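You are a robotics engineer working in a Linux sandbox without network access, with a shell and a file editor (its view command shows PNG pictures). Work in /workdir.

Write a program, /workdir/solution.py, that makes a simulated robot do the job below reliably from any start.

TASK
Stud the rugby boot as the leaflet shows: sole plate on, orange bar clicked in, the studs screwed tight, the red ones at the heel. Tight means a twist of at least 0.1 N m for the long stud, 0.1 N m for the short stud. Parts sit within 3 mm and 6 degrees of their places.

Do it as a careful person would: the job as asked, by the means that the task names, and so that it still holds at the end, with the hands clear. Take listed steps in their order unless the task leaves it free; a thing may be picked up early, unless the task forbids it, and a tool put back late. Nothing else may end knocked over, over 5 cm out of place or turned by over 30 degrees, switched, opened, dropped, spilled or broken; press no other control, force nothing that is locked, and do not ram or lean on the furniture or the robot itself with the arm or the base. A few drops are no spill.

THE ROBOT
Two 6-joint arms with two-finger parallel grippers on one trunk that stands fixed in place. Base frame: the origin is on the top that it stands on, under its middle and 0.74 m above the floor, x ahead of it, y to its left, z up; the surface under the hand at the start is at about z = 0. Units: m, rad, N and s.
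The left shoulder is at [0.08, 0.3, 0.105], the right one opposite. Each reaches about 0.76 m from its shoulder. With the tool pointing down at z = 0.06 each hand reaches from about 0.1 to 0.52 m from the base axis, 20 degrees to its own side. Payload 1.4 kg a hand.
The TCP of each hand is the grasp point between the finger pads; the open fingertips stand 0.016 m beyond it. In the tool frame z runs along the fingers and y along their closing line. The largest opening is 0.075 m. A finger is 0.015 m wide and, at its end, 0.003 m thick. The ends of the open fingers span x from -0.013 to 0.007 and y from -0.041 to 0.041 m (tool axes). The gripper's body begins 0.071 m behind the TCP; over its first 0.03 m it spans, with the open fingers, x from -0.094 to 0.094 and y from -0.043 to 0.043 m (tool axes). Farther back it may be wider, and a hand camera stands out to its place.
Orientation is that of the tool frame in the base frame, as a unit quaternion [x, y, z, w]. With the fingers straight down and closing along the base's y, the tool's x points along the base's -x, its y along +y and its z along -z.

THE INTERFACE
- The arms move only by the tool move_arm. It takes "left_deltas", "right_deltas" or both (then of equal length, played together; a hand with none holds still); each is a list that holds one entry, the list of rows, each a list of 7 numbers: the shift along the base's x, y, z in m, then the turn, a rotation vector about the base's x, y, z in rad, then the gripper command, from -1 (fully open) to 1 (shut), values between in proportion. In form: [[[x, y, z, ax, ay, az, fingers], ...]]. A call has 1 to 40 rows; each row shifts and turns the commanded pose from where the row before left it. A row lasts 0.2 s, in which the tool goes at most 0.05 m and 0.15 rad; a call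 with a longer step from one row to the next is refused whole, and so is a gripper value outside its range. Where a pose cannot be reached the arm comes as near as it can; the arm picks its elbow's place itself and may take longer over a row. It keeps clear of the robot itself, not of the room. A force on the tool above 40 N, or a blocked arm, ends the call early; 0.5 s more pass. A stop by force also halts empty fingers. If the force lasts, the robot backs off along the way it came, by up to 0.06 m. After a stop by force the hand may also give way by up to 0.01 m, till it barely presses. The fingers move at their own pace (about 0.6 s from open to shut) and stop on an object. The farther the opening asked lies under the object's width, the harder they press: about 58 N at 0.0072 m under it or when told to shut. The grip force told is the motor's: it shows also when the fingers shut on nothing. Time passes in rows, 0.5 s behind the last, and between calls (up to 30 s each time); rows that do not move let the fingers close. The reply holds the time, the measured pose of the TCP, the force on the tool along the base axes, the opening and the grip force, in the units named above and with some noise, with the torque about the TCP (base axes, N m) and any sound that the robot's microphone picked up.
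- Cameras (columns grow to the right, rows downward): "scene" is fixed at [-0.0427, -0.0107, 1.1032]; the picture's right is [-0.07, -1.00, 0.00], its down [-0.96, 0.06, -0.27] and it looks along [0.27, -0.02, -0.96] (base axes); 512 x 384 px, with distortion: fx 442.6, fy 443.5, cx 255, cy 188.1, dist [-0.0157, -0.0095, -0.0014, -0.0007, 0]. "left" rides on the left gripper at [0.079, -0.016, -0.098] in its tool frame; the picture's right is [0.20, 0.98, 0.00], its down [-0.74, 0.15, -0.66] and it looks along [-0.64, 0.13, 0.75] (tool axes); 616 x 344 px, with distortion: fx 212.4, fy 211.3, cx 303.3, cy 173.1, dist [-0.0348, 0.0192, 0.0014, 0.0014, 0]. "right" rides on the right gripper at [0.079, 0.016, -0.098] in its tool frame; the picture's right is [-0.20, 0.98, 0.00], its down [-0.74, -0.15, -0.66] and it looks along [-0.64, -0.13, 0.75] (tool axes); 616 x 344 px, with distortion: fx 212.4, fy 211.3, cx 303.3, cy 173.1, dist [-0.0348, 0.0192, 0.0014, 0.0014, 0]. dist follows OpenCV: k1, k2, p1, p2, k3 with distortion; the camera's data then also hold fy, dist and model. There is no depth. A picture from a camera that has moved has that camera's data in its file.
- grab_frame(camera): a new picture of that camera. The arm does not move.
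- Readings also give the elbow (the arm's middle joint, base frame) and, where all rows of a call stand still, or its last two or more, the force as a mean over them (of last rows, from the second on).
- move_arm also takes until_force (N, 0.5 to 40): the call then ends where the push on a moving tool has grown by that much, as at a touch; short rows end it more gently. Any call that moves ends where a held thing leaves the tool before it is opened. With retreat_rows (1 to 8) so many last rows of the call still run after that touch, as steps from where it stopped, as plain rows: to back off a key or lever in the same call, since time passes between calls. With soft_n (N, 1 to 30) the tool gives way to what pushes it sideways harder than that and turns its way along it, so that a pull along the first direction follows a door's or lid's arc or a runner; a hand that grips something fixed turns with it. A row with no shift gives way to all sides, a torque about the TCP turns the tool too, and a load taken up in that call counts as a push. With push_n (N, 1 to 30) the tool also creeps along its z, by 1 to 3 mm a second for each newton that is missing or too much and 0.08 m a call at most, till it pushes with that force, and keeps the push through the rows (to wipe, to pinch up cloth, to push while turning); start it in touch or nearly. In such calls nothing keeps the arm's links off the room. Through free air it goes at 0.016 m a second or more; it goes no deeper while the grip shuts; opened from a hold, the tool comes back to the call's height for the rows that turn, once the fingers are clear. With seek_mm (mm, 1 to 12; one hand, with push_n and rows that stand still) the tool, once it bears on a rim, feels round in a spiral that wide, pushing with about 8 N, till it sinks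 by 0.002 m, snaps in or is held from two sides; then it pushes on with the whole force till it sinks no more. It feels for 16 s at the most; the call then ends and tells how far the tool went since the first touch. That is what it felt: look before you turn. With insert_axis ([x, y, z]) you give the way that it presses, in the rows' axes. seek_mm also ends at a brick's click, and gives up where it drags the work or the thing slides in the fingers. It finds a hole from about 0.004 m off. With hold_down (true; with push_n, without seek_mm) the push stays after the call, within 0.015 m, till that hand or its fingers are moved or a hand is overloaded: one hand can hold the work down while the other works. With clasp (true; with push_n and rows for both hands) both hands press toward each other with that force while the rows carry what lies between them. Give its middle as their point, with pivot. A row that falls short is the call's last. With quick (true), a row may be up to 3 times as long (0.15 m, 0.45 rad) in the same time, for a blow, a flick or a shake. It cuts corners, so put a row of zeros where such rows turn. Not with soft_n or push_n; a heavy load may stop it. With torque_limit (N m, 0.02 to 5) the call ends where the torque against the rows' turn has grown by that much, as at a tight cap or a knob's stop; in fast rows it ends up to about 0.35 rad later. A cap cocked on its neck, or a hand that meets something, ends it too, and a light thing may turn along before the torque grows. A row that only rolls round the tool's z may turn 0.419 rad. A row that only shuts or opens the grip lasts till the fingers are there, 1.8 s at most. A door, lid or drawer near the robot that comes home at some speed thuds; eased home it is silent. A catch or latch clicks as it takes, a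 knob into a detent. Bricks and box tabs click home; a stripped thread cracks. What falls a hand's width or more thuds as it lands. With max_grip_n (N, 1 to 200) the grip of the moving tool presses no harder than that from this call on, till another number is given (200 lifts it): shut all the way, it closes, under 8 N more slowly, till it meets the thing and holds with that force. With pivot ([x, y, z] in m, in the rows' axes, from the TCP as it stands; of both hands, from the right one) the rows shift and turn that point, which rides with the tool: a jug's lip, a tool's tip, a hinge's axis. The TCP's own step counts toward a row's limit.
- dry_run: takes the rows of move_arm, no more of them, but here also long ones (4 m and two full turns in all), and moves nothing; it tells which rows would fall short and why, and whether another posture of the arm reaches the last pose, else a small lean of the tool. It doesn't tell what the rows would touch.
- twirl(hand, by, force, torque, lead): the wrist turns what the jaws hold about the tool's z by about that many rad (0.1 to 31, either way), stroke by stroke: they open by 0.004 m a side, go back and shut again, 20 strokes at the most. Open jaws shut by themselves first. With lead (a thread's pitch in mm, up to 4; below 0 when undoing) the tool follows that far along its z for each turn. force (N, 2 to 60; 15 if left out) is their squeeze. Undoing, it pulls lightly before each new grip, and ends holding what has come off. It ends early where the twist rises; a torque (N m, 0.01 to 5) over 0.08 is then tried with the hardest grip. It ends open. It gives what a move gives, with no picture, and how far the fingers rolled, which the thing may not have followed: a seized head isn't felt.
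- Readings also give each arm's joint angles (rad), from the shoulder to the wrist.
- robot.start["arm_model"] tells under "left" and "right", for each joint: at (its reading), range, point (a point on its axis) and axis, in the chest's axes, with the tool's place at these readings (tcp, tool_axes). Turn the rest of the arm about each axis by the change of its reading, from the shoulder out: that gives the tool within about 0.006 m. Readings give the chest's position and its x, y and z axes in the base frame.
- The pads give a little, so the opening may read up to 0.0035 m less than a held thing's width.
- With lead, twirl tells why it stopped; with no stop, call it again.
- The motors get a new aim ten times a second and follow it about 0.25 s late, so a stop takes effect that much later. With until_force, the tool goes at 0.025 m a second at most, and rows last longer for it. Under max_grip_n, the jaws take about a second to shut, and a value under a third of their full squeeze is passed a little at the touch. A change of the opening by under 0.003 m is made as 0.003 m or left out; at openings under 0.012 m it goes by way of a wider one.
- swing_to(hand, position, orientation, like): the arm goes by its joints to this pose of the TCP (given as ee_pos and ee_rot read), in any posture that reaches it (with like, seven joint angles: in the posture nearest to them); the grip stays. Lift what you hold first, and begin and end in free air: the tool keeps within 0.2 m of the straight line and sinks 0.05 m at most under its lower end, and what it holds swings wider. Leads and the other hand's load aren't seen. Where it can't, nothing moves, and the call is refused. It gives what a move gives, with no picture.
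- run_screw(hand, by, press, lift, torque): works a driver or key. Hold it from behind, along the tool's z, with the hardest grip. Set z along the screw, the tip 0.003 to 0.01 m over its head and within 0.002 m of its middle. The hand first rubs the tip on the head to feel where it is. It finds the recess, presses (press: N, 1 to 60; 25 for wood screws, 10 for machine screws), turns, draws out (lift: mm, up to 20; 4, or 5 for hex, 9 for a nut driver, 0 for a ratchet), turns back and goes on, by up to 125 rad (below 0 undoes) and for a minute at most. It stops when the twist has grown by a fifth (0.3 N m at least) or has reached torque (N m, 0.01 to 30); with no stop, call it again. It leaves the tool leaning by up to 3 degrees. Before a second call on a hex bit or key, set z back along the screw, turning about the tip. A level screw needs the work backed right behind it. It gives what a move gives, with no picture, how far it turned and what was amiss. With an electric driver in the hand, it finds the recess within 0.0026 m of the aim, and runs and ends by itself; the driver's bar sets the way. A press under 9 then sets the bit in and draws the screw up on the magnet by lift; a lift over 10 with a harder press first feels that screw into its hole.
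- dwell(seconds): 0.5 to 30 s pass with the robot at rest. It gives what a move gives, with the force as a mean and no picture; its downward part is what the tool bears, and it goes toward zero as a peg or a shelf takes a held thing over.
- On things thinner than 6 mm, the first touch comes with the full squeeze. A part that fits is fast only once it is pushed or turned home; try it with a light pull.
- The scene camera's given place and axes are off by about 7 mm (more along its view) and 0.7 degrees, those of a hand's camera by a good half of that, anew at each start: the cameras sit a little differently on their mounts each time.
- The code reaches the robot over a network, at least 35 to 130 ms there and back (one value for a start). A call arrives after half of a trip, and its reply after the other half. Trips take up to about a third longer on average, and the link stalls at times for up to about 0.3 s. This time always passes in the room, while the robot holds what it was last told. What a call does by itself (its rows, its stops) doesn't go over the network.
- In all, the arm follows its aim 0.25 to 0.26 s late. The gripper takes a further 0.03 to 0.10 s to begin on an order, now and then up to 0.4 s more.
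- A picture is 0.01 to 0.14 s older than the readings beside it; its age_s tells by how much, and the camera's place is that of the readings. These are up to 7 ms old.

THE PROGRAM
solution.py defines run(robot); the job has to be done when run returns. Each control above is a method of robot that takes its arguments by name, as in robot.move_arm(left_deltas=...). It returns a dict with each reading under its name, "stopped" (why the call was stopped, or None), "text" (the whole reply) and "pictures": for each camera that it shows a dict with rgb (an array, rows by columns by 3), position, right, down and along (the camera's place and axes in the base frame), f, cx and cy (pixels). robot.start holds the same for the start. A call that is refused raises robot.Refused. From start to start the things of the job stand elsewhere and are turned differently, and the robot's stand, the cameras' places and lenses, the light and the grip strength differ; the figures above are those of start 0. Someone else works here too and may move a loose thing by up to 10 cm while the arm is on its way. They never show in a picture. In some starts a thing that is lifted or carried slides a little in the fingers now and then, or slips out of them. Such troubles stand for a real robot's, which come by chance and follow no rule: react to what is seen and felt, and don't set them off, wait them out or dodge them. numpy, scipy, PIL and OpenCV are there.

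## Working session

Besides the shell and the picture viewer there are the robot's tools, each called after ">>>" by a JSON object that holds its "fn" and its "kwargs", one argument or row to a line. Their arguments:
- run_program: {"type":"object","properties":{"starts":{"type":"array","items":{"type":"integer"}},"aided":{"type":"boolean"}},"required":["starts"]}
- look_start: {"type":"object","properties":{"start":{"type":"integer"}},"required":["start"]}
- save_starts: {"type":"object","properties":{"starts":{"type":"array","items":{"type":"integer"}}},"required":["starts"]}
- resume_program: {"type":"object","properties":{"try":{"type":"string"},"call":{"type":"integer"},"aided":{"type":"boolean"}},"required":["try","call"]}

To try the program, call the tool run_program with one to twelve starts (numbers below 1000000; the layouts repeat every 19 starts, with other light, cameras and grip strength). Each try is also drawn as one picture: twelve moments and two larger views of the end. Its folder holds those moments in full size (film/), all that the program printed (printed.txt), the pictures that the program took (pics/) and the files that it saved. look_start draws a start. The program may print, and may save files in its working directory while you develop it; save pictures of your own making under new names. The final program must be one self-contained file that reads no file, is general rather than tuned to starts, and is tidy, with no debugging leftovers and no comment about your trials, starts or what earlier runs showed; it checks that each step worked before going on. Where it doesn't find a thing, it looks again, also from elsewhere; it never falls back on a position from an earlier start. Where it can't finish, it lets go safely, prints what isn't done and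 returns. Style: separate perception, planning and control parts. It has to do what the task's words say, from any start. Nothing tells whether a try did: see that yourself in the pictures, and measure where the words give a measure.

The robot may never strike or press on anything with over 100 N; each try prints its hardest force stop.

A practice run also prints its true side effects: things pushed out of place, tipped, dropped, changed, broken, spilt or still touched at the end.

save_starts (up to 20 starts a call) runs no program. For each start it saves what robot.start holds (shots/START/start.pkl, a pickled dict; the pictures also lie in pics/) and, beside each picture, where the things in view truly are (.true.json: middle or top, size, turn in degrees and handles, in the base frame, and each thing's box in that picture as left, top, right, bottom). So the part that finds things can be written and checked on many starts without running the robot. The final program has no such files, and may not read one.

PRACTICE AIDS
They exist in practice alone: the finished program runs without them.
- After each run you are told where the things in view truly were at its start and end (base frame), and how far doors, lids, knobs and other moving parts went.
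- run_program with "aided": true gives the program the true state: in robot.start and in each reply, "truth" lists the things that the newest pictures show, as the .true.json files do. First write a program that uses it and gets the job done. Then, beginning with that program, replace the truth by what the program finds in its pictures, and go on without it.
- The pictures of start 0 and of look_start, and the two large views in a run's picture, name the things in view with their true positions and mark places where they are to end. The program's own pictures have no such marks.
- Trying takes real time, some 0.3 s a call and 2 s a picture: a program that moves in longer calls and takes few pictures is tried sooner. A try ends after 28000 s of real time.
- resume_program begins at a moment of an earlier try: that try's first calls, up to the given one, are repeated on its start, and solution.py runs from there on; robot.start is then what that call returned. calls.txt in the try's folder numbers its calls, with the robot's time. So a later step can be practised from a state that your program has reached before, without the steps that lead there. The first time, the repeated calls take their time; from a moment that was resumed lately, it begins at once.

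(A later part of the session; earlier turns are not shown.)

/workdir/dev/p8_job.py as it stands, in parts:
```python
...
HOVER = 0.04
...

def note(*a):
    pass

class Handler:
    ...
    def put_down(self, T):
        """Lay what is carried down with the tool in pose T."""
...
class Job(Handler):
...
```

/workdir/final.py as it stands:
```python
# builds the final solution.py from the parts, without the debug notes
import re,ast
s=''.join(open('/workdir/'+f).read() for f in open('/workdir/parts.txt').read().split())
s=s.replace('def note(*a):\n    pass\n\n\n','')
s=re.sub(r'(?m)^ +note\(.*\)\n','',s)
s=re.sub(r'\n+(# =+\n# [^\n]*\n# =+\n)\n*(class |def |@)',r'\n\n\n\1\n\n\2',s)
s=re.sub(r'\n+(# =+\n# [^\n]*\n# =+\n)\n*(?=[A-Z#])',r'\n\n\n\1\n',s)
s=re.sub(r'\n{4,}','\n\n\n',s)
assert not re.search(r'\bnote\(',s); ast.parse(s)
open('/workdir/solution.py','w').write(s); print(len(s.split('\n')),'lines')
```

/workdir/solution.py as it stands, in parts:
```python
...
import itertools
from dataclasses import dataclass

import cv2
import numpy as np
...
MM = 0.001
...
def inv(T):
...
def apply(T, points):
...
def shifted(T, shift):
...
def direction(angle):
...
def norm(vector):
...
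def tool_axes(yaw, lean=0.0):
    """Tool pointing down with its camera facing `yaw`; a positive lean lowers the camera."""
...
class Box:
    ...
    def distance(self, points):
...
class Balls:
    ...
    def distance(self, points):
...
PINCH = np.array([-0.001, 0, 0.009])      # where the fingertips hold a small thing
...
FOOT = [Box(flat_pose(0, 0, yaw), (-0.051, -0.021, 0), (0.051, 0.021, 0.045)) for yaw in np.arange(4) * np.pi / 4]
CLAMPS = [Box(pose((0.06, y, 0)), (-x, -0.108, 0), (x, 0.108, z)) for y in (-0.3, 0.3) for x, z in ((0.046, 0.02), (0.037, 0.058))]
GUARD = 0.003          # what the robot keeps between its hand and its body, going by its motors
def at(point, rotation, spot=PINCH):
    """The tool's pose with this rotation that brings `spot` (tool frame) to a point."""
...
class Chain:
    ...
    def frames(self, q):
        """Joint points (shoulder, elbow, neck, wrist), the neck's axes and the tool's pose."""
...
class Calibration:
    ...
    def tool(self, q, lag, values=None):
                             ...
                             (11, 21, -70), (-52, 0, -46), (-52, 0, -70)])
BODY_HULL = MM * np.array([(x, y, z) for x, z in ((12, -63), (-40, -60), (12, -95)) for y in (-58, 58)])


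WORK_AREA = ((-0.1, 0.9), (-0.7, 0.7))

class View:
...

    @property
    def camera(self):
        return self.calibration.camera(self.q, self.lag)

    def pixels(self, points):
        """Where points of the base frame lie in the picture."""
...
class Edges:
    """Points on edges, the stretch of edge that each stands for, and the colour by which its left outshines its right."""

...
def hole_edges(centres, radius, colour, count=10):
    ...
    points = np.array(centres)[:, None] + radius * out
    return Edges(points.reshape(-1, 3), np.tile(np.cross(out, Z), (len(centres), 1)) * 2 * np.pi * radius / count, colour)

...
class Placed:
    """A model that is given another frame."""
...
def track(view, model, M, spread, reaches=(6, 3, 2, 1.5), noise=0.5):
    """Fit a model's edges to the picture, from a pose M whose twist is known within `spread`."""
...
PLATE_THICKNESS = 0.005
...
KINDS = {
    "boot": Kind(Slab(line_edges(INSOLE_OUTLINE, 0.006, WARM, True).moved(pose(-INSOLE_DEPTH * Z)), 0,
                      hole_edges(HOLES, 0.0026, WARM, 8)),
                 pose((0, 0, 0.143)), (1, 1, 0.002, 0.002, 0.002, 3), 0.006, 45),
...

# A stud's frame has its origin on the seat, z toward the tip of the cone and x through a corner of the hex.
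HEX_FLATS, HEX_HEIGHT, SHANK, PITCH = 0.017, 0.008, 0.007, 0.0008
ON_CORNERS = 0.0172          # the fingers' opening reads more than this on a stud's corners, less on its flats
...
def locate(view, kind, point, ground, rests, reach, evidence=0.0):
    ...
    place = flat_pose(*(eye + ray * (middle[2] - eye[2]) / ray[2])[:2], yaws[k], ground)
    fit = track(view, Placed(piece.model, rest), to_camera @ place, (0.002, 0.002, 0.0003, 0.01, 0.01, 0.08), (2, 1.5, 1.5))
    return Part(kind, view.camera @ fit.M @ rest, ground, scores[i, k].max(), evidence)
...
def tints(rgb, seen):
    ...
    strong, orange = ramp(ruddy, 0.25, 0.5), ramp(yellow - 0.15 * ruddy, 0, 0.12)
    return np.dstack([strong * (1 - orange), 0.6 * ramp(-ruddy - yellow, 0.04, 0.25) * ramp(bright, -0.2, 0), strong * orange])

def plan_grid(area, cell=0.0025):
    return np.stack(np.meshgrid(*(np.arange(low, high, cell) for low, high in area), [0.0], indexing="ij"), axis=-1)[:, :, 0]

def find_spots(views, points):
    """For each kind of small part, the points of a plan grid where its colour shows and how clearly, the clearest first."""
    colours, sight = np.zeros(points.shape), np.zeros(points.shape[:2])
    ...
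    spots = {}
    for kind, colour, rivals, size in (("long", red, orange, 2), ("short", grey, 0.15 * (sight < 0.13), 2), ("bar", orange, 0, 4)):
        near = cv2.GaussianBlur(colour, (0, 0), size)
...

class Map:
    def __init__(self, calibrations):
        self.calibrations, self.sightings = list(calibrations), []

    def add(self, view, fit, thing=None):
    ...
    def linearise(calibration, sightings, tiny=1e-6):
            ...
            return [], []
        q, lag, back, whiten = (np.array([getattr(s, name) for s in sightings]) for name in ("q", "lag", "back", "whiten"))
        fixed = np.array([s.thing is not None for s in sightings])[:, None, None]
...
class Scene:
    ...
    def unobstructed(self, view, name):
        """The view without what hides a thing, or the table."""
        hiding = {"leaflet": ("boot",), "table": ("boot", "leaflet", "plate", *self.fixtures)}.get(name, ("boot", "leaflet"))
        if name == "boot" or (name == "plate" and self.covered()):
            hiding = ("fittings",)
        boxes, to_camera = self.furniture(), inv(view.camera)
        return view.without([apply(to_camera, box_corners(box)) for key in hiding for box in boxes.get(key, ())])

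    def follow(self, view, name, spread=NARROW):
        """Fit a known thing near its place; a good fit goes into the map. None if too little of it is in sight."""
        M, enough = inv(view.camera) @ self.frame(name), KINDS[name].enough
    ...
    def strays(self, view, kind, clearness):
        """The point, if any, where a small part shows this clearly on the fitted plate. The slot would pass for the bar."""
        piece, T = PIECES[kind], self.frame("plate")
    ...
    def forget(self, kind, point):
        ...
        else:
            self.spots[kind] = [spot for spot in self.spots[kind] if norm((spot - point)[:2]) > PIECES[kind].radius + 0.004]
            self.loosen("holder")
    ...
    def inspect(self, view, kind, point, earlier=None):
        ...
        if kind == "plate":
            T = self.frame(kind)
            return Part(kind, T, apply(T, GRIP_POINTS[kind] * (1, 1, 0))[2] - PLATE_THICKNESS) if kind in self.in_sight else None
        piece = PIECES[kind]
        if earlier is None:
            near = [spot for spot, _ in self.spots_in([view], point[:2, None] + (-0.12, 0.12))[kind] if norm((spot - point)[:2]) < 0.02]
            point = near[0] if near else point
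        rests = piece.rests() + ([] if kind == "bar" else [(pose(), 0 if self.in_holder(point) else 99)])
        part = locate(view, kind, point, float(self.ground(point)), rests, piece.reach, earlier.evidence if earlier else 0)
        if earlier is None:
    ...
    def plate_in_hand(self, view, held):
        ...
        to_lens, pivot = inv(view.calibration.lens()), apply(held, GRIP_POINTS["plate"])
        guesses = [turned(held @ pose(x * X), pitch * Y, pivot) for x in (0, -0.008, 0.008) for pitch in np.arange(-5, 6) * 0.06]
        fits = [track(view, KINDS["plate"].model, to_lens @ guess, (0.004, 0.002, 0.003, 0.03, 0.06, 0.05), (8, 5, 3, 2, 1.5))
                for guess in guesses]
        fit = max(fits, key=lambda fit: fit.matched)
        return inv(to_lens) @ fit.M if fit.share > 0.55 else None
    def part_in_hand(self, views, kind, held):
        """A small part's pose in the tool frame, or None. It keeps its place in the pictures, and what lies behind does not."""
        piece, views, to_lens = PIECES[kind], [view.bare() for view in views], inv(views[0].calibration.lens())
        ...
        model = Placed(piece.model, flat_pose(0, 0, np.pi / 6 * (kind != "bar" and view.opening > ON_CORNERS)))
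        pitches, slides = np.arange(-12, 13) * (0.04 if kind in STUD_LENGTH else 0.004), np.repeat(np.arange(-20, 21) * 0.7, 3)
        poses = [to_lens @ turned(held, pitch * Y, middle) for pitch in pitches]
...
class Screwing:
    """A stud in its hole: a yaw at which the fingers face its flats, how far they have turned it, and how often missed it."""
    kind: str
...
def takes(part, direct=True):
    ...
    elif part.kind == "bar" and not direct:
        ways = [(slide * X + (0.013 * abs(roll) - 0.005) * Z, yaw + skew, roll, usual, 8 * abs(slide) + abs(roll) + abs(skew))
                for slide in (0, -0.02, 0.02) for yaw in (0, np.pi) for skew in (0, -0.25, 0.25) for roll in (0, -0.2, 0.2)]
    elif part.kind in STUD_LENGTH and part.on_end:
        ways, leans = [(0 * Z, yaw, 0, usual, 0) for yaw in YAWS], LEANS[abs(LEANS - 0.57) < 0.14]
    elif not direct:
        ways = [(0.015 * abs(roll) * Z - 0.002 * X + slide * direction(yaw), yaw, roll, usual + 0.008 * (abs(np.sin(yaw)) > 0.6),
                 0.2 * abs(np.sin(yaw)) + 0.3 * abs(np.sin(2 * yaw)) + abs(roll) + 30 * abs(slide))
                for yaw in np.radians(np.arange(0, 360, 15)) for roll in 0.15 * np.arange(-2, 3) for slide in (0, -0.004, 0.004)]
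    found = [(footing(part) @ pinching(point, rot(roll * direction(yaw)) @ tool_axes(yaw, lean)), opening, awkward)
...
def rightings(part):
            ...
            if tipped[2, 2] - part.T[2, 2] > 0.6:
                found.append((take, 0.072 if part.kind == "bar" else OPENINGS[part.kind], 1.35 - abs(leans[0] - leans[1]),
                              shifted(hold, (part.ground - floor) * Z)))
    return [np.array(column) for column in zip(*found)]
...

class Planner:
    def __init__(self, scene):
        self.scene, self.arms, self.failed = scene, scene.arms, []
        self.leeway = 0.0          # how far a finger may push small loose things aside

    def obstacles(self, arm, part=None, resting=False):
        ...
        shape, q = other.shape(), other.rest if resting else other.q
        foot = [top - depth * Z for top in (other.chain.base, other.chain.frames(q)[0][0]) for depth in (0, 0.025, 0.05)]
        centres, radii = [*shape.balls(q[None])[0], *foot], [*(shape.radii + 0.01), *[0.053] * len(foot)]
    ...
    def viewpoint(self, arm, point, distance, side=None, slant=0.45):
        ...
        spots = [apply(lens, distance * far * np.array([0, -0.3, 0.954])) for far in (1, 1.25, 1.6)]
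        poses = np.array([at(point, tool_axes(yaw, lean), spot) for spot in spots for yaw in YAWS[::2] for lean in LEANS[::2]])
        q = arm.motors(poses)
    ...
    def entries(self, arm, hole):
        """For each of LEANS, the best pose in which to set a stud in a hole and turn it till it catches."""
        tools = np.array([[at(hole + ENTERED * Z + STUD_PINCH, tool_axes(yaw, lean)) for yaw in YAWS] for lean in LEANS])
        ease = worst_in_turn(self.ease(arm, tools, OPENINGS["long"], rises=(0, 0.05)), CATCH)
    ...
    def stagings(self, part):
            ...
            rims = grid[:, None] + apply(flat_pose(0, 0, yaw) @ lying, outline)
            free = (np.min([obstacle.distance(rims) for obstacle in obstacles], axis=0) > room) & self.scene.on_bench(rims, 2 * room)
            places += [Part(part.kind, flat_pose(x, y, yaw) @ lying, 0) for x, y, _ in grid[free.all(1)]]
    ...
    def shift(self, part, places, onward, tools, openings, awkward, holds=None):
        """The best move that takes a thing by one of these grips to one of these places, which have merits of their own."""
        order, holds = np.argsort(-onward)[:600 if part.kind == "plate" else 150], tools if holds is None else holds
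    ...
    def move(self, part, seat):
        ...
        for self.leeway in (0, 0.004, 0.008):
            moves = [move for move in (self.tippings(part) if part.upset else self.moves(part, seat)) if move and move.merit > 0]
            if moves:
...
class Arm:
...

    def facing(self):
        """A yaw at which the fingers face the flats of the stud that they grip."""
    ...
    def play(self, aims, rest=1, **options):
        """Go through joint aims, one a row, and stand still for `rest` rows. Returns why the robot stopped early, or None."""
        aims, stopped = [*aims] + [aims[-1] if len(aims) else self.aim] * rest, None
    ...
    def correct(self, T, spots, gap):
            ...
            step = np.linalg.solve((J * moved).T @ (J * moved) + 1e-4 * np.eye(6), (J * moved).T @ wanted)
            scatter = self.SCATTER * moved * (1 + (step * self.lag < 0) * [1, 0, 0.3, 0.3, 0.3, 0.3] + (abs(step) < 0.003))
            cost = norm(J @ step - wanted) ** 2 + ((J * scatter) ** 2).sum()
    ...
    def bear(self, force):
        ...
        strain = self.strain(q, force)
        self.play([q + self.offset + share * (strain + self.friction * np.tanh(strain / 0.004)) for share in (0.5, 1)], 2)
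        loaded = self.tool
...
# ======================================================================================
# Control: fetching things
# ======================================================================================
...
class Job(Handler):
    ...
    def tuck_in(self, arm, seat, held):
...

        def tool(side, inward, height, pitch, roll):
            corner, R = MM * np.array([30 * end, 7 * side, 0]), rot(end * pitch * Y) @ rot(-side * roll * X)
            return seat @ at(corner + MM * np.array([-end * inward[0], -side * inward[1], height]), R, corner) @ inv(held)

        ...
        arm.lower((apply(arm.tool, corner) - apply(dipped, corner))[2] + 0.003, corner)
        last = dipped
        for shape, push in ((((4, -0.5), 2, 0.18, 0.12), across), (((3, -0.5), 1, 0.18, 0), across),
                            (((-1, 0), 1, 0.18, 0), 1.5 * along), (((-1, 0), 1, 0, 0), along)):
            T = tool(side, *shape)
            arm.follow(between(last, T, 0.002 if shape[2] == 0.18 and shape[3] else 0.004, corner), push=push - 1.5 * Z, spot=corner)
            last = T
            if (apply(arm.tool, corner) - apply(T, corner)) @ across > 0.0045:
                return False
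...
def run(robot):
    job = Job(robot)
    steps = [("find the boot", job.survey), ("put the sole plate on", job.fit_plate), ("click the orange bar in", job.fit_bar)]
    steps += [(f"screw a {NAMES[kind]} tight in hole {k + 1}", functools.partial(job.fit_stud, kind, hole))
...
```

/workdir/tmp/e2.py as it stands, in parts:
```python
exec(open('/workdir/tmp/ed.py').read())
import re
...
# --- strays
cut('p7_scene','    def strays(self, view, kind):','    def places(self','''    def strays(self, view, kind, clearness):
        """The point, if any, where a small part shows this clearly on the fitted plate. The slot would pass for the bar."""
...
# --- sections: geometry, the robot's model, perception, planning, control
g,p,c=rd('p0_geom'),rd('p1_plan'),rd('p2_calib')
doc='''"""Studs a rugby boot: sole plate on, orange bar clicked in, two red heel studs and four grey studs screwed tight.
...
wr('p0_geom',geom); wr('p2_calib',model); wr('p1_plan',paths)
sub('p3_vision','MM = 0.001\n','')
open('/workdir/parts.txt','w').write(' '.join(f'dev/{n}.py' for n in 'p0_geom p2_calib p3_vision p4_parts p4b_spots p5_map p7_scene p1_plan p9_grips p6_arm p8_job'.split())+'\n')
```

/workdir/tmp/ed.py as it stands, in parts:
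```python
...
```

```bash
cd /workdir && cat > tmp/e3.py <<'E'
exec(open('/workdir/tmp/ed.py').read())
def br(f,a,b,ind):
    "break a line between a and b"
    sub(f,a+' '+b,a+'\n'+' '*ind+b)
br('p2_calib','for y in (-0.3, 0.3)','for x, z in ((0.046',10)
sub('p3_vision','"""Points on edges, the stretch of edge that each stands for, and the colour by which its left outshines its right."""','"""Points on edges, the stretch that each stands for, and the colour by which its left outshines its right."""')
sub('p3_vision','    return Edges(points.reshape(-1, 3), np.tile(np.cross(out, Z), (len(centres), 1)) * 2 * np.pi * radius / count, colour)','    along = np.tile(np.cross(out, Z), (len(centres), 1)) * 2 * np.pi * radius / count\n    return Edges(points.reshape(-1, 3), along, colour)')
sub('p3_vision','for y in (-58, 58)])\n\n\nWORK_AREA','for y in (-58, 58)])\nWORK_AREA')
sub('p4b_spots','    fit = track(view, Placed(piece.model, rest), to_camera @ place, (0.002, 0.002, 0.0003, 0.01, 0.01, 0.08), (2, 1.5, 1.5))','    spread = (0.002, 0.002, 0.0003, 0.01, 0.01, 0.08)\n    fit = track(view, Placed(piece.model, rest), to_camera @ place, spread, (2, 1.5, 1.5))')
sub('p4b_spots','    return np.dstack([strong * (1 - orange), 0.6 * ramp(-ruddy - yellow, 0.04, 0.25) * ramp(bright, -0.2, 0), strong * orange])','    grey = 0.6 * ramp(-ruddy - yellow, 0.04, 0.25) * ramp(bright, -0.2, 0)\n    return np.dstack([strong * (1 - orange), grey, strong * orange])')
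sub('p4b_spots','    return np.stack(np.meshgrid(*(np.arange(low, high, cell) for low, high in area), [0.0], indexing="ij"), axis=-1)[:, :, 0]','    xs, ys = (np.arange(low, high, cell) for low, high in area)\n    return np.stack(np.meshgrid(xs, ys, [0.0], indexing="ij"), axis=-1)[:, :, 0]')
sub('p4b_spots','"""For each kind of small part, the points of a plan grid where its colour shows and how clearly, the clearest first."""','"""For each kind of small part, the grid points where its colour shows and how clearly, the clearest first."""')
br('p4b_spots','("short", grey, 0.15 * (sight < 0.13), 2),','("bar", orange',39)
br('p5_map','for s in sightings])','for name in ("q", "lag"',32)
sub('p7_scene','''        hiding = {"leaflet": ("boot",), "table": ("boot", "leaflet", "plate", *self.fixtures)}.get(name, ("boot", "leaflet"))
        if name == "boot" or (name == "plate" and self.covered()):
            hiding = ("fittings",)
''','''        if name == "boot" or (name == "plate" and self.covered()):
            hiding = ("fittings",)
        elif name == "table":
            hiding = ("boot", "leaflet", "plate", *self.fixtures)
        else:
            hiding = {"boot", "leaflet"} - {name}
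''')
sub('p7_scene','"""The point, if any, where a small part shows this clearly on the fitted plate. The slot would pass for the bar."""','"""The point, if any, where a small part shows this clearly on the fitted plate, its slot left aside."""')
sub('p7_scene','            self.spots[kind] = [spot for spot in self.spots[kind] if norm((spot - point)[:2]) > PIECES[kind].radius + 0.004]','            apart = PIECES[kind].radius + 0.004\n            self.spots[kind] = [spot for spot in self.spots[kind] if norm((spot - point)[:2]) > apart]')
sub('p7_scene','''            T = self.frame(kind)
            return Part(kind, T, apply(T, GRIP_POINTS[kind] * (1, 1, 0))[2] - PLATE_THICKNESS) if kind in self.in_sight else None
''','''            T = self.frame(kind)
            ground = apply(T, GRIP_POINTS[kind] * (1, 1, 0))[2] - PLATE_THICKNESS
            return Part(kind, T, ground) if kind in self.in_sight else None
''')
sub('p7_scene','''            near = [spot for spot, _ in self.spots_in([view], point[:2, None] + (-0.12, 0.12))[kind] if norm((spot - point)[:2]) < 0.02]
            point = near[0] if near else point
''','''            spots = self.spots_in([view], point[:2, None] + (-0.12, 0.12))[kind]
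            point = next((spot for spot, _ in spots if norm((spot - point)[:2]) < 0.02 and point[2] < ALOFT), point)
''')
sub('p7_scene','        part = locate(view, kind, point, float(self.ground(point)), rests, piece.reach, earlier.evidence if earlier else 0)','        evidence = earlier.evidence if earlier else 0\n        part = locate(view, kind, point, float(self.ground(point)), rests, piece.reach, evidence)')
br('p7_scene','pitch * Y, pivot)','for x in (0, -0.008',19)
sub('p7_scene','''        fits = [track(view, KINDS["plate"].model, to_lens @ guess, (0.004, 0.002, 0.003, 0.03, 0.06, 0.05), (8, 5, 3, 2, 1.5))
                for guess in guesses]
''','''        spread = (0.004, 0.002, 0.003, 0.03, 0.06, 0.05)
        fits = [track(view, KINDS["plate"].model, to_lens @ guess, spread, (8, 5, 3, 2, 1.5)) for guess in guesses]
''')
sub('p7_scene','''"""A small part's pose in the tool frame, or None. It keeps its place in the pictures, and what lies behind does not."""''','''"""A small part's pose in the tool frame, or None. Unlike what lies behind, it stays put in the pictures."""''')
sub('p7_scene','        pitches, slides = np.arange(-12, 13) * (0.04 if kind in STUD_LENGTH else 0.004), np.repeat(np.arange(-20, 21) * 0.7, 3)','        pitches = np.arange(-12, 13) * (0.04 if kind in STUD_LENGTH else 0.004)\n        slides = np.repeat(np.arange(-20, 21) * 0.7, 3)')
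sub('p9_grips','"""A stud in its hole: a yaw at which the fingers face its flats, how far they have turned it, and how often missed it."""','"""A stud in its hole: a yaw at which the fingers face its flats, how far they turned it, how often missed it."""')
cut('p9_grips','        ways = [(slide * X + (0.013','    elif part.kind in STUD_LENGTH and part.on_end','''        ways = [(slide * X + (0.013 * abs(roll) - 0.005) * Z, yaw + skew, roll, usual,
                 8 * abs(slide) + abs(roll) + abs(skew))
                for slide in (0, -0.02, 0.02) for yaw in (0, np.pi)
                for skew in (0, -0.25, 0.25) for roll in (0, -0.2, 0.2)]
''')
br('p9_grips','slide * direction(yaw), yaw, roll,','usual + 0.008',17)
br('p9_grips','for yaw in np.radians(np.arange(0, 360, 15))','for roll in 0.15',16)
sub('p9_grips','''                found.append((take, 0.072 if part.kind == "bar" else OPENINGS[part.kind], 1.35 - abs(leans[0] - leans[1]),
                              shifted(hold, (part.ground - floor) * Z)))''','''                found.append((take, 0.072 if part.kind == "bar" else OPENINGS[part.kind],
                              1.35 - abs(leans[0] - leans[1]), shifted(hold, (part.ground - floor) * Z)))''')
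br('p9_grips','other.chain.frames(q)[0][0])','for depth in',16)
br('p9_grips','tool_axes(yaw, lean), spot)','for spot in spots',26)
br('p9_grips','tool_axes(yaw, lean)) for yaw in YAWS]','for lean in LEANS])',26)
sub('p9_grips','            free = (np.min([obstacle.distance(rims) for obstacle in obstacles], axis=0) > room) & self.scene.on_bench(rims, 2 * room)','            gap = np.min([obstacle.distance(rims) for obstacle in obstacles], axis=0)\n            free = (gap > room) & self.scene.on_bench(rims, 2 * room)')
sub('p9_grips','"""The best move that takes a thing by one of these grips to one of these places, which have merits of their own."""','"""The best move that takes a thing by one of these grips to one of these places, each with its merit."""')
sub('p9_grips','            moves = [move for move in (self.tippings(part) if part.upset else self.moves(part, seat)) if move and move.merit > 0]','            moves = self.tippings(part) if part.upset else self.moves(part, seat)\n            moves = [move for move in moves if move and move.merit > 0]')
sub('p6_arm','"""Go through joint aims, one a row, and stand still for `rest` rows. Returns why the robot stopped early, or None."""','"""Go through joint aims, one a row, and stand still for `rest` rows. Returns why it stopped early, or None."""')
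sub('p6_arm','            scatter = self.SCATTER * moved * (1 + (step * self.lag < 0) * [1, 0, 0.3, 0.3, 0.3, 0.3] + (abs(step) < 0.003))','            reversal = (step * self.lag < 0) * [1, 0, 0.3, 0.3, 0.3, 0.3]\n            scatter = self.SCATTER * moved * (1 + reversal + (abs(step) < 0.003))')
sub('p6_arm','        self.play([q + self.offset + share * (strain + self.friction * np.tanh(strain / 0.004)) for share in (0.5, 1)], 2)','        lead = strain + self.friction * np.tanh(strain / 0.004)\n        self.play([q + self.offset + share * lead for share in (0.5, 1)], 2)')
sub('p8_job','            return seat @ at(corner + MM * np.array([-end * inward[0], -side * inward[1], height]), R, corner) @ inv(held)','            shift = MM * np.array([-end * inward[0], -side * inward[1], height])\n            return seat @ at(corner + shift, R, corner) @ inv(held)')
cut('p8_job','        last = dipped\n','            if (apply(arm.tool, corner) - apply(T, corner)) @ across','''        last = dipped
        for shape, step, push in ((((4, -0.5), 2, 0.18, 0.12), 0.002, across), (((3, -0.5), 1, 0.18, 0), 0.004, across),
                                  (((-1, 0), 1, 0.18, 0), 0.004, 1.5 * along), (((-1, 0), 1, 0, 0), 0.004, along)):
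            T = tool(side, *shape)
            arm.follow(between(last, T, step, corner), push=push - 1.5 * Z, spot=corner)
            last = T
''')
sub('p8_job','''        def tool(side, inward, height, pitch, roll):
''','''        def tool(side, inward, height, pitch, roll):
            """The tool's pose with the bar's corner so many mm inside and above the slot's, and the bar tilted."""
''')
br('p8_job','("put the sole plate on", job.fit_plate),','("click the orange',13)
E
python tmp/e3.py && cat > tmp/e4.py <<'E'
exec(open('/workdir/tmp/ed.py').read())
sub('p4b_spots',"# A stud's frame has","\n# A stud's frame has")
E
python tmp/e4.py && ./mk && python tmp/u1.py 0 2 9 | cut -c1-200 | grep '^ *[0-9]* |'; python final.py && python tmp/lint.py; python - <<'E'
s=open('/workdir/solution.py').read(); print(s[s.index('# Control: fetching things')-90:])
E
```

```text
 0 |p0 L1.4 30>30|b0 R1.3 35>35|l100 R0.3 -15>ST|l0 R1.1 35>35|s90 L0.5 10>ST|s90 R1.0 -30>60|s90 R0.4 20>ST|s90 R0.4 20>ST 13s
 2 |p0 R0.1 45>ST|b0 L0.7 15>ST|l100 R0.3 0>ST|l100 L0.3 30>ST|s106 L0.6 -30>75|s0 R1.2 25>25|s90 R0.5 -5>ST|s90 R0.4 -10>ST 16s 
 9 |p0 L1.1 30>30|b0 L1.1 45>45|l100 R0.3 20>ST|l100 R0.8 -30>70|s0 R1.4 30>30|s0 R1.4 30>30|s90 R0.5 20>ST|s90 L0.5 -10>80 6s
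2374 lines
unused def run
unused arg camera q
unused arg camera lag
unused arg seen_from eye
undefined set()
long []

# ======================================================================================
# Control: fetching things
# ======================================================================================

# Joint vectors of the left arm with the hand above everything and its camera on the table.
OVERVIEWS = np.array([(-0.5, -0.4, 1.33, 1.5, 0, 0), (-0.35, 0, 1.15, 1.5, -0.7, 1.9),
                      (0.35, -0.2, 1.3, 1.5, -0.5, 1.8), (-0.7, -0.2, 1.2, 1.5, 0.6, -1.8)])
HOVER = 0.04
WIDTHS = {"plate": (0.011, 0.052), "bar": (0.011, 0.062), "long": (0.013, 0.031), "short": (0.013, 0.027)}
NAMES = {"plate": "sole plate", "bar": "orange bar", "long": "red stud", "short": "grey stud"}


class Handler:
    """Looks for things, picks them up and lays them down, one arm at a time."""

    def __init__(self, robot):
        self.arms = [Arm(robot, hand) for hand in HANDS]
        self.scene = Scene(robot, self.arms)
        self.planner = Planner(self.scene)
        self.carried, self.slip, self.turn = None, None, 0

    def rest(self, arm):
        if norm((arm.q - arm.rest) * JOINT_WEIGHT) > 0.03:
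            arm.travel(arm.rest, self.planner.obstacles(arm))

    def park(self):
        for arm in self.arms:
            self.rest(arm)

    def go(self, arm, goal, part=None):
        """Take an arm to a joint vector, with the other arm out of its way."""
        self.rest(next(other for other in self.arms if other is not arm))
        arm.travel(goal, self.planner.obstacles(arm, part))

    def hover(self, arm, T, height=HOVER, part=None):
        self.go(arm, arm.motors(shifted(T, height * Z)), part)

    def look(self, arm):
        view = self.scene.look(arm)
        self.scene.refresh(view, empty=not len(arm.load))
        return view

    def go_look(self, point, distance, arms=None, **how):
        """A picture of a point by the arm that gets it most easily; None if neither can."""
        options = [(arm, *self.planner.viewpoint(arm, point, distance, **how)) for arm in arms or self.arms]
        arm, goal, cost = min(options, key=lambda option: option[2])
        if not np.isfinite(cost):
            return None
        arm.open(FULL_OPENING)
        self.go(arm, goal)
        return self.look(arm)

    def overview(self):
        """Pictures of the whole table, each time from somewhat different places. The arms begin and end at rest."""
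        views, sway = [self.scene.look()], np.sin(2.4 * self.turn) * np.array([0.15, 0, 0, 0, 0.1, 0])
        self.turn += 1
        for arm in self.arms:
            arm.open(FULL_OPENING)
            for q in OVERVIEWS + sway:
                arm.drive(paced(arm.chain, [arm.q, q * MIRROR[arm.hand]], 0.04), rest=2)
                views.append(self.scene.look(arm))
            arm.drive(paced(arm.chain, [arm.q, arm.rest], 0.04))
        return views

    def survey(self):
        """Find the large things, and look at the boot from all sides."""
        for arm in self.arms:
            if norm((arm.q - arm.rest) * JOINT_WEIGHT) > 0.03:
                lifted = np.minimum(arm.q, [9, -0.25, 9, 9, 9, 9])
                arm.drive(paced(arm.chain, [arm.q, lifted, arm.rest], 0.035))
        for _ in range(3):
            self.scene.take_in(self.overview())
            if len(self.scene.things) == len(KINDS):
                break
        if "boot" not in self.scene.things:
            raise Trouble("the boot is not in sight")
        for arm in self.arms[::-1]:
            for side in (-1.2, 0.8):
                self.go_look(self.scene.frame("boot")[:3, 3], 0.24, [arm], side=side * MIRROR[arm.hand][0], slant=0.8)

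    def strays(self, kind, clearness):
        """Look whether a small part lies on the boot."""
        view = kind in PIECES and self.go_look(self.scene.frame("plate")[:3, 3], 0.17)
        return self.scene.strays(view, kind, clearness) if view else []

    def leads(self, kind):
        """Places at which to look for a thing: on the boot if it slipped there, those known, those that new
        overviews show, and the boot again."""
        slip, self.slip = self.slip, None
        if slip is not None and self.scene.over_boot(slip):
            yield from self.strays(kind, 1.5)
        yield from self.scene.places(kind)
        for _ in range(2):
            self.park()
            self.scene.take_in_again(self.overview())
            yield from self.scene.places(kind) + self.scene.hints.get(kind, [])
        yield from self.strays(kind, 1)

    def find(self, kind):
        """Look closely at the likeliest places of a thing till it is seen."""
        for point in self.leads(kind):
            view = self.go_look(point, 0.26 if kind == "plate" else 0.17)
            part = view and self.scene.inspect(view, kind, point)
            if not part or kind in PIECES:
                self.scene.forget(kind, point)
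            if part:
                self.scene.remember(kind, part.middle)
                return part
        raise Trouble(f"no {NAMES[kind]} is in sight")

    def approach(self, part, move):
        """Hover over a thing and look again. Returns it as it is now, and whether the move still suits it."""
        move.arm.open(move.opening)
        self.hover(move.arm, move.take, part=part)
        seen = self.scene.inspect(self.look(move.arm), part.kind, part.middle, part)
        if seen is None:
            return self.find(part.kind), False
        seen = facing_like(seen, part)
        change = untwist(inv(footing(part)) @ footing(seen))
        move.take = footing(seen) @ inv(footing(part)) @ move.take
        return seen, norm(change[:3]) < 0.008 and norm(change[3:]) < 0.2 and norm(seen.T[:3, 2] - part.T[:3, 2]) < 0.3

    def pick(self, part, move):
        """Grip a thing and lift it. Returns its pose in the tool frame."""
        arm, T = move.arm, part.T
        arm.line(shifted(move.take, 0.009 * Z))
        arm.settle(move.take, [PINCH], 0.008, 0.0012, 3)
        if part.kind in STUD_LENGTH and not part.on_end and move.take[2, 0] > 0.2:
            arm.line(shifted(move.take, -0.004 * Z), 0.004, touching=True)
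            floor = lowest(arm.tool) - part.ground
            T = shifted(T, np.clip(floor, -0.004, 0.004) * Z)
        else:
            arm.line(move.take, 0.004)
            arm.settle(move.take, [PINCH], 0, 0.002, 2)
        if part.kind == "plate":
            arm.sink(shifted(move.take, -0.001 * Z))
        arm.grip(0, STUD_GRIP if part.kind in STUD_LENGTH else FULL_GRIP)
        held = centred(inv(arm.tool) @ T, part.kind)
        if not WIDTHS[part.kind][0] < arm.opening < WIDTHS[part.kind][1]:
            self.let_go(arm, move.opening)
            raise Trouble(f"the fingers missed the {NAMES[part.kind]}")
        self.scene.forget(part.kind, part.middle)
        arm.load, self.carried = load_balls(part.kind, held), (part, move, held)
        arm.rise(HOVER, 0.008)
        return held

    def let_go(self, arm, opening):
        arm.load, self.carried = (), None
        arm.grip(opening)
        arm.rise(HOVER, 0.01)

    def put_down(self, T):
        """Lay what is carried down with the tool in pose T."""
        part, move, held = self.carried
        arm = move.arm
        self.hover(arm, T)
        arm.line(shifted(T, 0.006 * Z))
        arm.line(shifted(T, -0.002 * Z), 0.003, touching=True)
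        part = Part(part.kind, arm.tool @ held, 0.0)
        if part.kind == "plate":
            self.scene.place_plate(part.T)
        self.scene.remember(part.kind, part.middle)
        self.let_go(arm, move.opening)
        self.look(arm)

    def fetch(self, kind, seat):
        """Get a thing in hand with a grip that can put it in its seat, a pose that `seat()` tells."""
        part = self.find(kind)
        for _ in range(8):
            move = self.planner.move(part, seat())
            try:
                if move is None:
                    raise Trouble(f"there is no way to grip the {NAMES[kind]}")
                if kind == "plate" and move.final and not self.scene.covered():
                    self.hover(move.arm, move.leave)
                    self.look(move.arm)
                part, suits = self.approach(part, move)
                if not suits:
                    continue
                self.pick(part, move)
            except Trouble:
                self.planner.failed += [move] if move else []
                self.scene.remember(kind, part.middle, first=False)
                raise
            if move.final:
                return move
            self.put_down(move.leave)
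            part = self.find(kind)
        raise Trouble(f"the {NAMES[kind]} could not be taken")

    def present(self, insist=False):
        """Hold what is carried over its seat and look at both. Returns its pose in the tool frame; if it isn't seen
        clearly, the last one known will do unless told to `insist`."""
        part, move, held = self.carried
        arm = move.arm
        self.hover(arm, move.leave, HOVER + 0.01)
        if part.kind == "plate":
            seen = self.scene.plate_in_hand(self.scene.look(arm), held)
        else:
            first = self.look(arm)
            arm.line(shifted(move.leave, 0.03 * Z))
            seen = self.scene.part_in_hand([first, self.look(arm)], part.kind, held)
        if seen is not None:
            self.carried = part, move, seen
        elif insist:
            raise Trouble(f"the {NAMES[part.kind]} does not sit right in the fingers")
        return self.carried[2]

    def recover(self):
        """After trouble: put what is in hand back where it was, or else let go of it low down, and get clear."""
        self.turn += 1
        if self.carried and not len(self.carried[1].arm.load):
            self.slip = self.carried[1].arm.tool[:3, 3]
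        elif self.carried:
            arm, take = self.carried[1].arm, self.carried[1].take
            try:
                arm.rise(0.02)
                self.put_down(take)
            except Trouble:
                arm.lower(max(apply(arm.tool, PINCH)[2] - 0.02, 0.001), step=0.01, until_force=10)
        self.carried = None
        for arm in self.arms:
            if norm((arm.q - arm.rest) * JOINT_WEIGHT) > 0.03:
                self.let_go(arm, max(arm.opening + 0.012, STROKE_OPENING))
                self.rest(arm)


# ======================================================================================
# Control: the job
# ======================================================================================

BAR_SEAT = pose(SLOT - PLATE_THICKNESS * Z)
STUDS = ("long", "long", "short", "short", "short", "short")          # for HOLES, from heel to toe
TWIST = 0.2          # N m, at which a stud counts as tight
IDLE_TWIST = 0.12          # N m, which the wrist's friction shows in a stroke
MOST_TAPS, MOST_STROKES = 14, 130
MISHAPS = (Trouble, ValueError, LookupError)          # a fit or a plan may come to nothing, too


class Job(Handler):
    def __init__(self, robot):
        super().__init__(robot)
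        self.screwing = None

    def set_in(self, arm, T, spots):
        """Lower the plate over the inserts, where it is in tool pose T, and wiggle it if it catches on them."""
        def height():
            return (apply(arm.tool, spots) - apply(T, spots))[:, 2]

        arm.line(shifted(T, (PLATE_THICKNESS + 0.004) * Z), 0.008)
        arm.settle(T, spots, PLATE_THICKNESS + 0.003, 0.0005, 6)
        arm.lower(height().mean() + 0.003, step=0.002)
        for size in (0.002, 0.003, 0.004, 0.005):
            if height().max() < 0.45 * PLATE_THICKNESS:
                break
            level, middle = shifted(T, height().mean() * Z), apply(T, spots).mean(0)
            sway = [turned(shifted(level, size * direction(angle)), 3 * size * np.sin(1.5 * angle) * Z, middle)
                    for angle in np.arange(12) * np.pi / 3]
            arm.follow(np.array(sway + [level]), push=-1.5 * Z)

    def fit_plate(self):
        move = self.fetch("plate", lambda: self.scene.frame("boot"))
        arm, held = move.arm, self.present(insist=True)
        self.set_in(arm, self.scene.frame("boot") @ inv(held), apply(held, HOLES[[0, 1, 4, 5]]))
        self.scene.place_plate(arm.tool @ held)
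        self.let_go(arm, move.opening)
        self.look(arm)
        off = apply(inv(self.scene.frame("boot")) @ self.scene.frame("plate"), HOLES) - HOLES
        if "plate" not in self.scene.in_sight or off[:, 2].max() > 0.0015 or norm(off).max() > 0.003:
            raise Trouble("the sole plate has not dropped over the inserts")

    def tuck_in(self, arm, seat, held):
        """Dip one corner of the bar into the slot, slide it into the slot's corner, and lay the bar down.
        Returns whether the slot's side stopped it."""
        seat = facing_like(Part("bar", seat, 0), Part("bar", arm.tool @ held, 0)).T
        end = np.sign(held[0, 0])

        def tool(side, inward, height, pitch, roll):
            """The tool's pose with the bar's corner so many mm inside and above the slot's, and the bar tilted."""
            corner, R = MM * np.array([30 * end, 7 * side, 0]), rot(end * pitch * Y) @ rot(-side * roll * X)
            shift = MM * np.array([-end * inward[0], -side * inward[1], height])
            return seat @ at(corner + shift, R, corner) @ inv(held)

        side = max((-1, 1), key=lambda side: arm.chain.slack(arm.motors(tool(side, (5, 2), 8, 0.18, 0.12))))
        corner, dipped = apply(held, MM * np.array([30 * end, 7 * side, 0])), tool(side, (5, 2), 5, 0.18, 0.12)
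        along, across = end * seat[:3, 0], side * seat[:3, 1]
        arm.line(shifted(dipped, 0.006 * Z), 0.008)
        arm.settle(dipped, [corner], 0.005, 0.0007, 4)
        arm.lower((apply(arm.tool, corner) - apply(dipped, corner))[2] + 0.003, corner)
        last = dipped
        for shape, step, push in ((((4, -0.5), 2, 0.18, 0.12), 0.002, across), (((3, -0.5), 1, 0.18, 0), 0.004, across),
                                  (((-1, 0), 1, 0.18, 0), 0.004, 1.5 * along), (((-1, 0), 1, 0, 0), 0.004, along)):
            T = tool(side, *shape)
            arm.follow(between(last, T, step, corner), push=push - 1.5 * Z, spot=corner)
            last = T
            if (apply(arm.tool, corner) - apply(T, corner)) @ across > 0.0045:
                return False
        return True

    def fit_bar(self):
        def seat():
            return self.scene.frame("plate") @ BAR_SEAT

        if not any(arm.snapped for arm in self.arms):
            move = self.fetch("bar", seat)
            for _ in range(3):
                held = self.present()
                if self.tuck_in(move.arm, seat(), held) or move.arm.snapped:
                    move.arm.press(apply(held, 0.002 * Z), 36)
                    break
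                move.arm.rise(0.02)
            if not move.arm.snapped:
                raise Trouble("the orange bar has not clicked in")
            self.let_go(move.arm, move.opening)
        self.scene.fitted("bar", seat())

    def tap_in(self, arm, T, tip, doubt):
        """Tap with a stud's shank round its place in tool pose T, first beside it for the height.
        Returns whether it has sunk, or been twitched in the fingers, as by the mouth of its hole."""
        search, levels, skids, width = HoleSearch(yaw_of(T), doubt), [], [0 * Z], arm.opening
        offset, gap = 0.0045 * direction(yaw_of(T) + np.pi / 2), 0.006
        arm.line(shifted(T, offset + gap * Z), 0.008, tip)
        for _ in range(MOST_TAPS):
            target = shifted(T, offset - np.mean(skids, axis=0) + (np.median(levels[:3]) if levels else -0.001) * Z)
            arm.settle(target, [tip], gap, 0.0005 if levels else 0.001, 2)
            aim = arm.landing(target, [tip])[0][0] + apply(target, tip) - apply(T, tip)
            arm.lower((apply(arm.tool, tip) - apply(target, tip))[2] + 0.004, tip)
            spot = apply(arm.tool, tip) - apply(T, tip)
            if arm.opening < width - 0.001 or (levels and spot[2] < np.median(levels[-5:]) - 0.001):
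                return True
            levels.append(spot[2])
            skids.append(0.5 * (spot - aim) * (1, 1, 0))
            for place, surely in ((spot, 0.8), ((spot + aim) / 2, 0.6), (offset, 0.3)):
                search.missed(place, surely)
            offset, gap = search.likeliest(), 0.003
            arm.lower(-gap, tip)
        return False

    def catch_thread(self, arm, T, tip):
        """Turn a stud that is in its hole a little way, and try with a light pull whether its thread holds."""
        point = apply(arm.tool, tip)
        start = at(point, T[:3, :3], tip)
        arm.follow(np.array([turned(start, -angle * Z, point) for angle in np.linspace(0, CATCH, 18)]), push=-2.5 * Z)
        rise = (apply(arm.bear(2.0 * Z), tip) - point)[2]
        return rise <= 0.005

    def start_stud(self, kind, hole):
        """Set a stud in its hole so that it holds."""
        def seat():
            return self.scene.frame("plate") @ pose(hole)

        move = self.fetch(kind, seat)
        arm, shaken = move.arm, False
        for doubt in (0.002, 0.004, 0.006):
            held = self.present(insist=shaken)
            tip = apply(held, -SHANK * Z)
            T = at(seat()[:3, 3], tool_axes(yaw_of(move.leave), np.arctan2(-held[0, 2], -held[2, 2])), tip)
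            shaken = self.tap_in(arm, T, tip, doubt)
            if shaken and self.catch_thread(arm, T, tip):
                break
            arm.rise(0.015)
        else:
            raise Trouble("the stud's thread does not catch")
        self.screwing = Screwing(kind, hole, arm.facing())
        self.let_go(arm, move.opening)

    def stroke(self, arm, stud, turn, last):
        """Grip a stud and turn it as far as the yaw `last`. Returns whether it is tight."""
        first = yaw_of(arm.tool)
        stopped = arm.follow(turn(last, 0.14 if stud.height > 0.001 else 0.07), touching=True, grip=0,
                             torque_limit=TWIST, max_grip_n=STUD_GRIP)
        if arm.opening < WIDTHS[stud.kind][0]:
            stud.misses += 1
            raise Trouble("the fingers missed the stud")
        tight = stopped or arm.twist > IDLE_TWIST + 0.7 * TWIST
        if tight:
            stopped = arm.follow(turn(yaw_of(arm.tool) - 0.2, 0.03), touching=True, torque_limit=TWIST)
            tight = stopped or arm.twist > IDLE_TWIST + 1.2 * TWIST
        stud.flats, stud.turned = arm.facing(), stud.turned + wrap(first - yaw_of(arm.tool))
        return tight

    def screw_down(self, stud):
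        """Turn a stud stroke by stroke till it bears a twist without giving; three times over, if that comes early."""
        centre = apply(self.scene.frame("plate"), stud.hole)
        arm, yaw, lean, _ = max(((arm, *self.planner.stroke(arm, centre)) for arm in self.arms),
                                key=lambda plan: min(plan[3], 1.2) + 0.3 * (norm(plan[0].q - plan[0].rest) > 0.2))

        def turn(last, step):
            first = yaw_of(arm.tool)
            angles = first + np.linspace(0, wrap(last - first), int(abs(wrap(last - first)) / step) + 2)[1:]
            return np.array([stud.tool(centre, angle, lean) for angle in angles])

        arm.open(STROKE_OPENING)
        self.hover(arm, stud.tool(centre, stud.facing(yaw), lean))
        self.look(arm)
        centre = apply(self.scene.frame("plate"), stud.hole)
        ready = stud.tool(centre, stud.facing(yaw), lean)
        arm.line(shifted(ready, 0.006 * Z), 0.006)
        arm.line(ready, 0.003)
        friction, patience, stalls = arm.friction, 1, 0
        for _ in range(MOST_STROKES):
            miss = apply(arm.tool, PINCH) - apply(stud.tool(centre, yaw_of(arm.tool), lean), PINCH)
            if norm(miss / (0.003, 0.003, 0.0017)) > patience:
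                arm.follow(turn(yaw - STROKE, 0.14), touching=True)
                patience += 0.2
            else:
                tight = self.stroke(arm, stud, turn, yaw - STROKE)
                patience, stalls = 1, (stalls + 1) * tight
                if stalls > (0 if stud.height < 0.001 else 2):
                    break
            arm.follow(turn(stud.facing(yaw), 0.14), grip=STROKE_OPENING)
        else:
            raise Trouble("the stud does not get tight")
        arm.friction, arm.offset = friction, np.zeros(6)
        self.scene.fitted(stud.kind, self.scene.frame("plate") @ pose(stud.hole))
        self.let_go(arm, STROKE_OPENING)

    def fit_stud(self, kind, hole):
        """A stud that the fingers keep missing before they have turned it much has left its hole."""
        stud = self.screwing
        if stud is None or stud.hole is not hole or (stud.misses > 1 and stud.turned < 2 * STROKE):
            self.start_stud(kind, hole)
        self.screw_down(self.screwing)

    def attempt(self, step, tries=7):
        """Do a step, and after trouble do it again. Returns the last trouble if it stays undone."""
        for _ in range(tries):
            try:
                return step()
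            except MISHAPS as trouble:
                last = trouble
                with contextlib.suppress(*MISHAPS):
                    self.recover()
        return last


def run(robot):
    job = Job(robot)
    steps = [("find the boot", job.survey), ("put the sole plate on", job.fit_plate),
             ("click the orange bar in", job.fit_bar)]
    steps += [(f"screw a {NAMES[kind]} tight in hole {k + 1}", functools.partial(job.fit_stud, kind, hole))
              for k, (kind, hole) in enumerate(zip(STUDS, HOLES))]
    for k, (_, step) in enumerate(steps):
        trouble = job.attempt(step)
        if trouble:
            print(f"Stopped: {trouble}. Not done:", "; ".join(name for name, _ in steps[k:]))
            break
    else:
        print("The boot is studded.")
    job.attempt(job.park)
```

```bash
cd /workdir && cat > tmp/e5.py <<'E'
exec(open('/workdir/tmp/ed.py').read())
sub('p8_job','"""Grip a thing and lift it. Returns its pose in the tool frame."""','"""Grip a thing and lift it."""')
sub('p8_job','        arm.rise(HOVER, 0.008)\n        return held\n','        arm.rise(HOVER, 0.008)\n')
s=open('/workdir/dev/p8_job.py').read()
s=s.replace('if norm((arm.q - arm.rest) * JOINT_WEIGHT) > 0.03:','if not arm.resting:')
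open('/workdir/dev/p8_job.py','w').write(s)
sub('p6_arm','''    def facing(self):''','''    @property
    def resting(self):
        return norm((self.q - self.rest) * JOINT_WEIGHT) <= 0.03

    def facing(self):''')
sub('p8_job','''def note(*a):''','''class Carried(NamedTuple):
    """A thing in hand: as it lay, the move that took it, and its pose in the tool frame."""
    part: Part
    move: Move
    held: np.ndarray


def note(*a):''')
sub('p0_geom','from dataclasses import dataclass\n','from dataclasses import dataclass\nfrom typing import NamedTuple\n')
sub('p8_job','load_balls(part.kind, held), (part, move, held)','load_balls(part.kind, held), Carried(part, move, held)')
sub('p8_job','self.carried = part, move, seen','self.carried = Carried(part, move, seen)')
sub('p8_job','return self.carried[2]','return self.carried.held')
sub('p8_job','''        if self.carried and not len(self.carried[1].arm.load):
            self.slip = self.carried[1].arm.tool[:3, 3]
        elif self.carried:
            arm, take = self.carried[1].arm, self.carried[1].take
            try:
                arm.rise(0.02)
                self.put_down(take)
            except Trouble:
                arm.lower(max(apply(arm.tool, PINCH)[2] - 0.02, 0.001), step=0.01, until_force=10)
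        self.carried = None
''','''        move = self.carried and self.carried.move
        if move and not len(move.arm.load):
            self.slip = move.arm.tool[:3, 3]
        elif move:
            try:
                move.arm.rise(0.02)
                self.put_down(move.take)
            except Trouble:
                move.arm.lower(max(apply(move.arm.tool, PINCH)[2] - 0.02, 0.001), step=0.01, until_force=10)
        self.carried = None
''')
sub('p8_job','''        rise = (apply(arm.bear(2.0 * Z), tip) - point)[2]
        note("pulled", rise)
        return rise <= 0.005
''','''        return (apply(arm.bear(2.0 * Z), tip) - point)[2] <= 0.005
''')
sub('p8_job','''class Job(Handler):
''','''class Job(Handler):
    """The leaflet's steps. Each raises Trouble unless its result is seen, heard or felt."""

''')
sub('p9_grips','''class Planner:
''','''class Planner:
    """Chooses viewpoints and grips in the scene as it is known; grips that failed count for less."""

''')
sub('p5_map','''class Map:
''','''class Map:
    """All sightings so far, with the cameras' calibrations that they bear on."""

''')
E
python tmp/e5.py && ./mk && python final.py && python tmp/lint.py && cp solution.py tmp/sol_047.py
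```

```text
2390 lines
unused def run
unused arg camera q
unused arg camera lag
unused arg seen_from eye
undefined set()
long []
```

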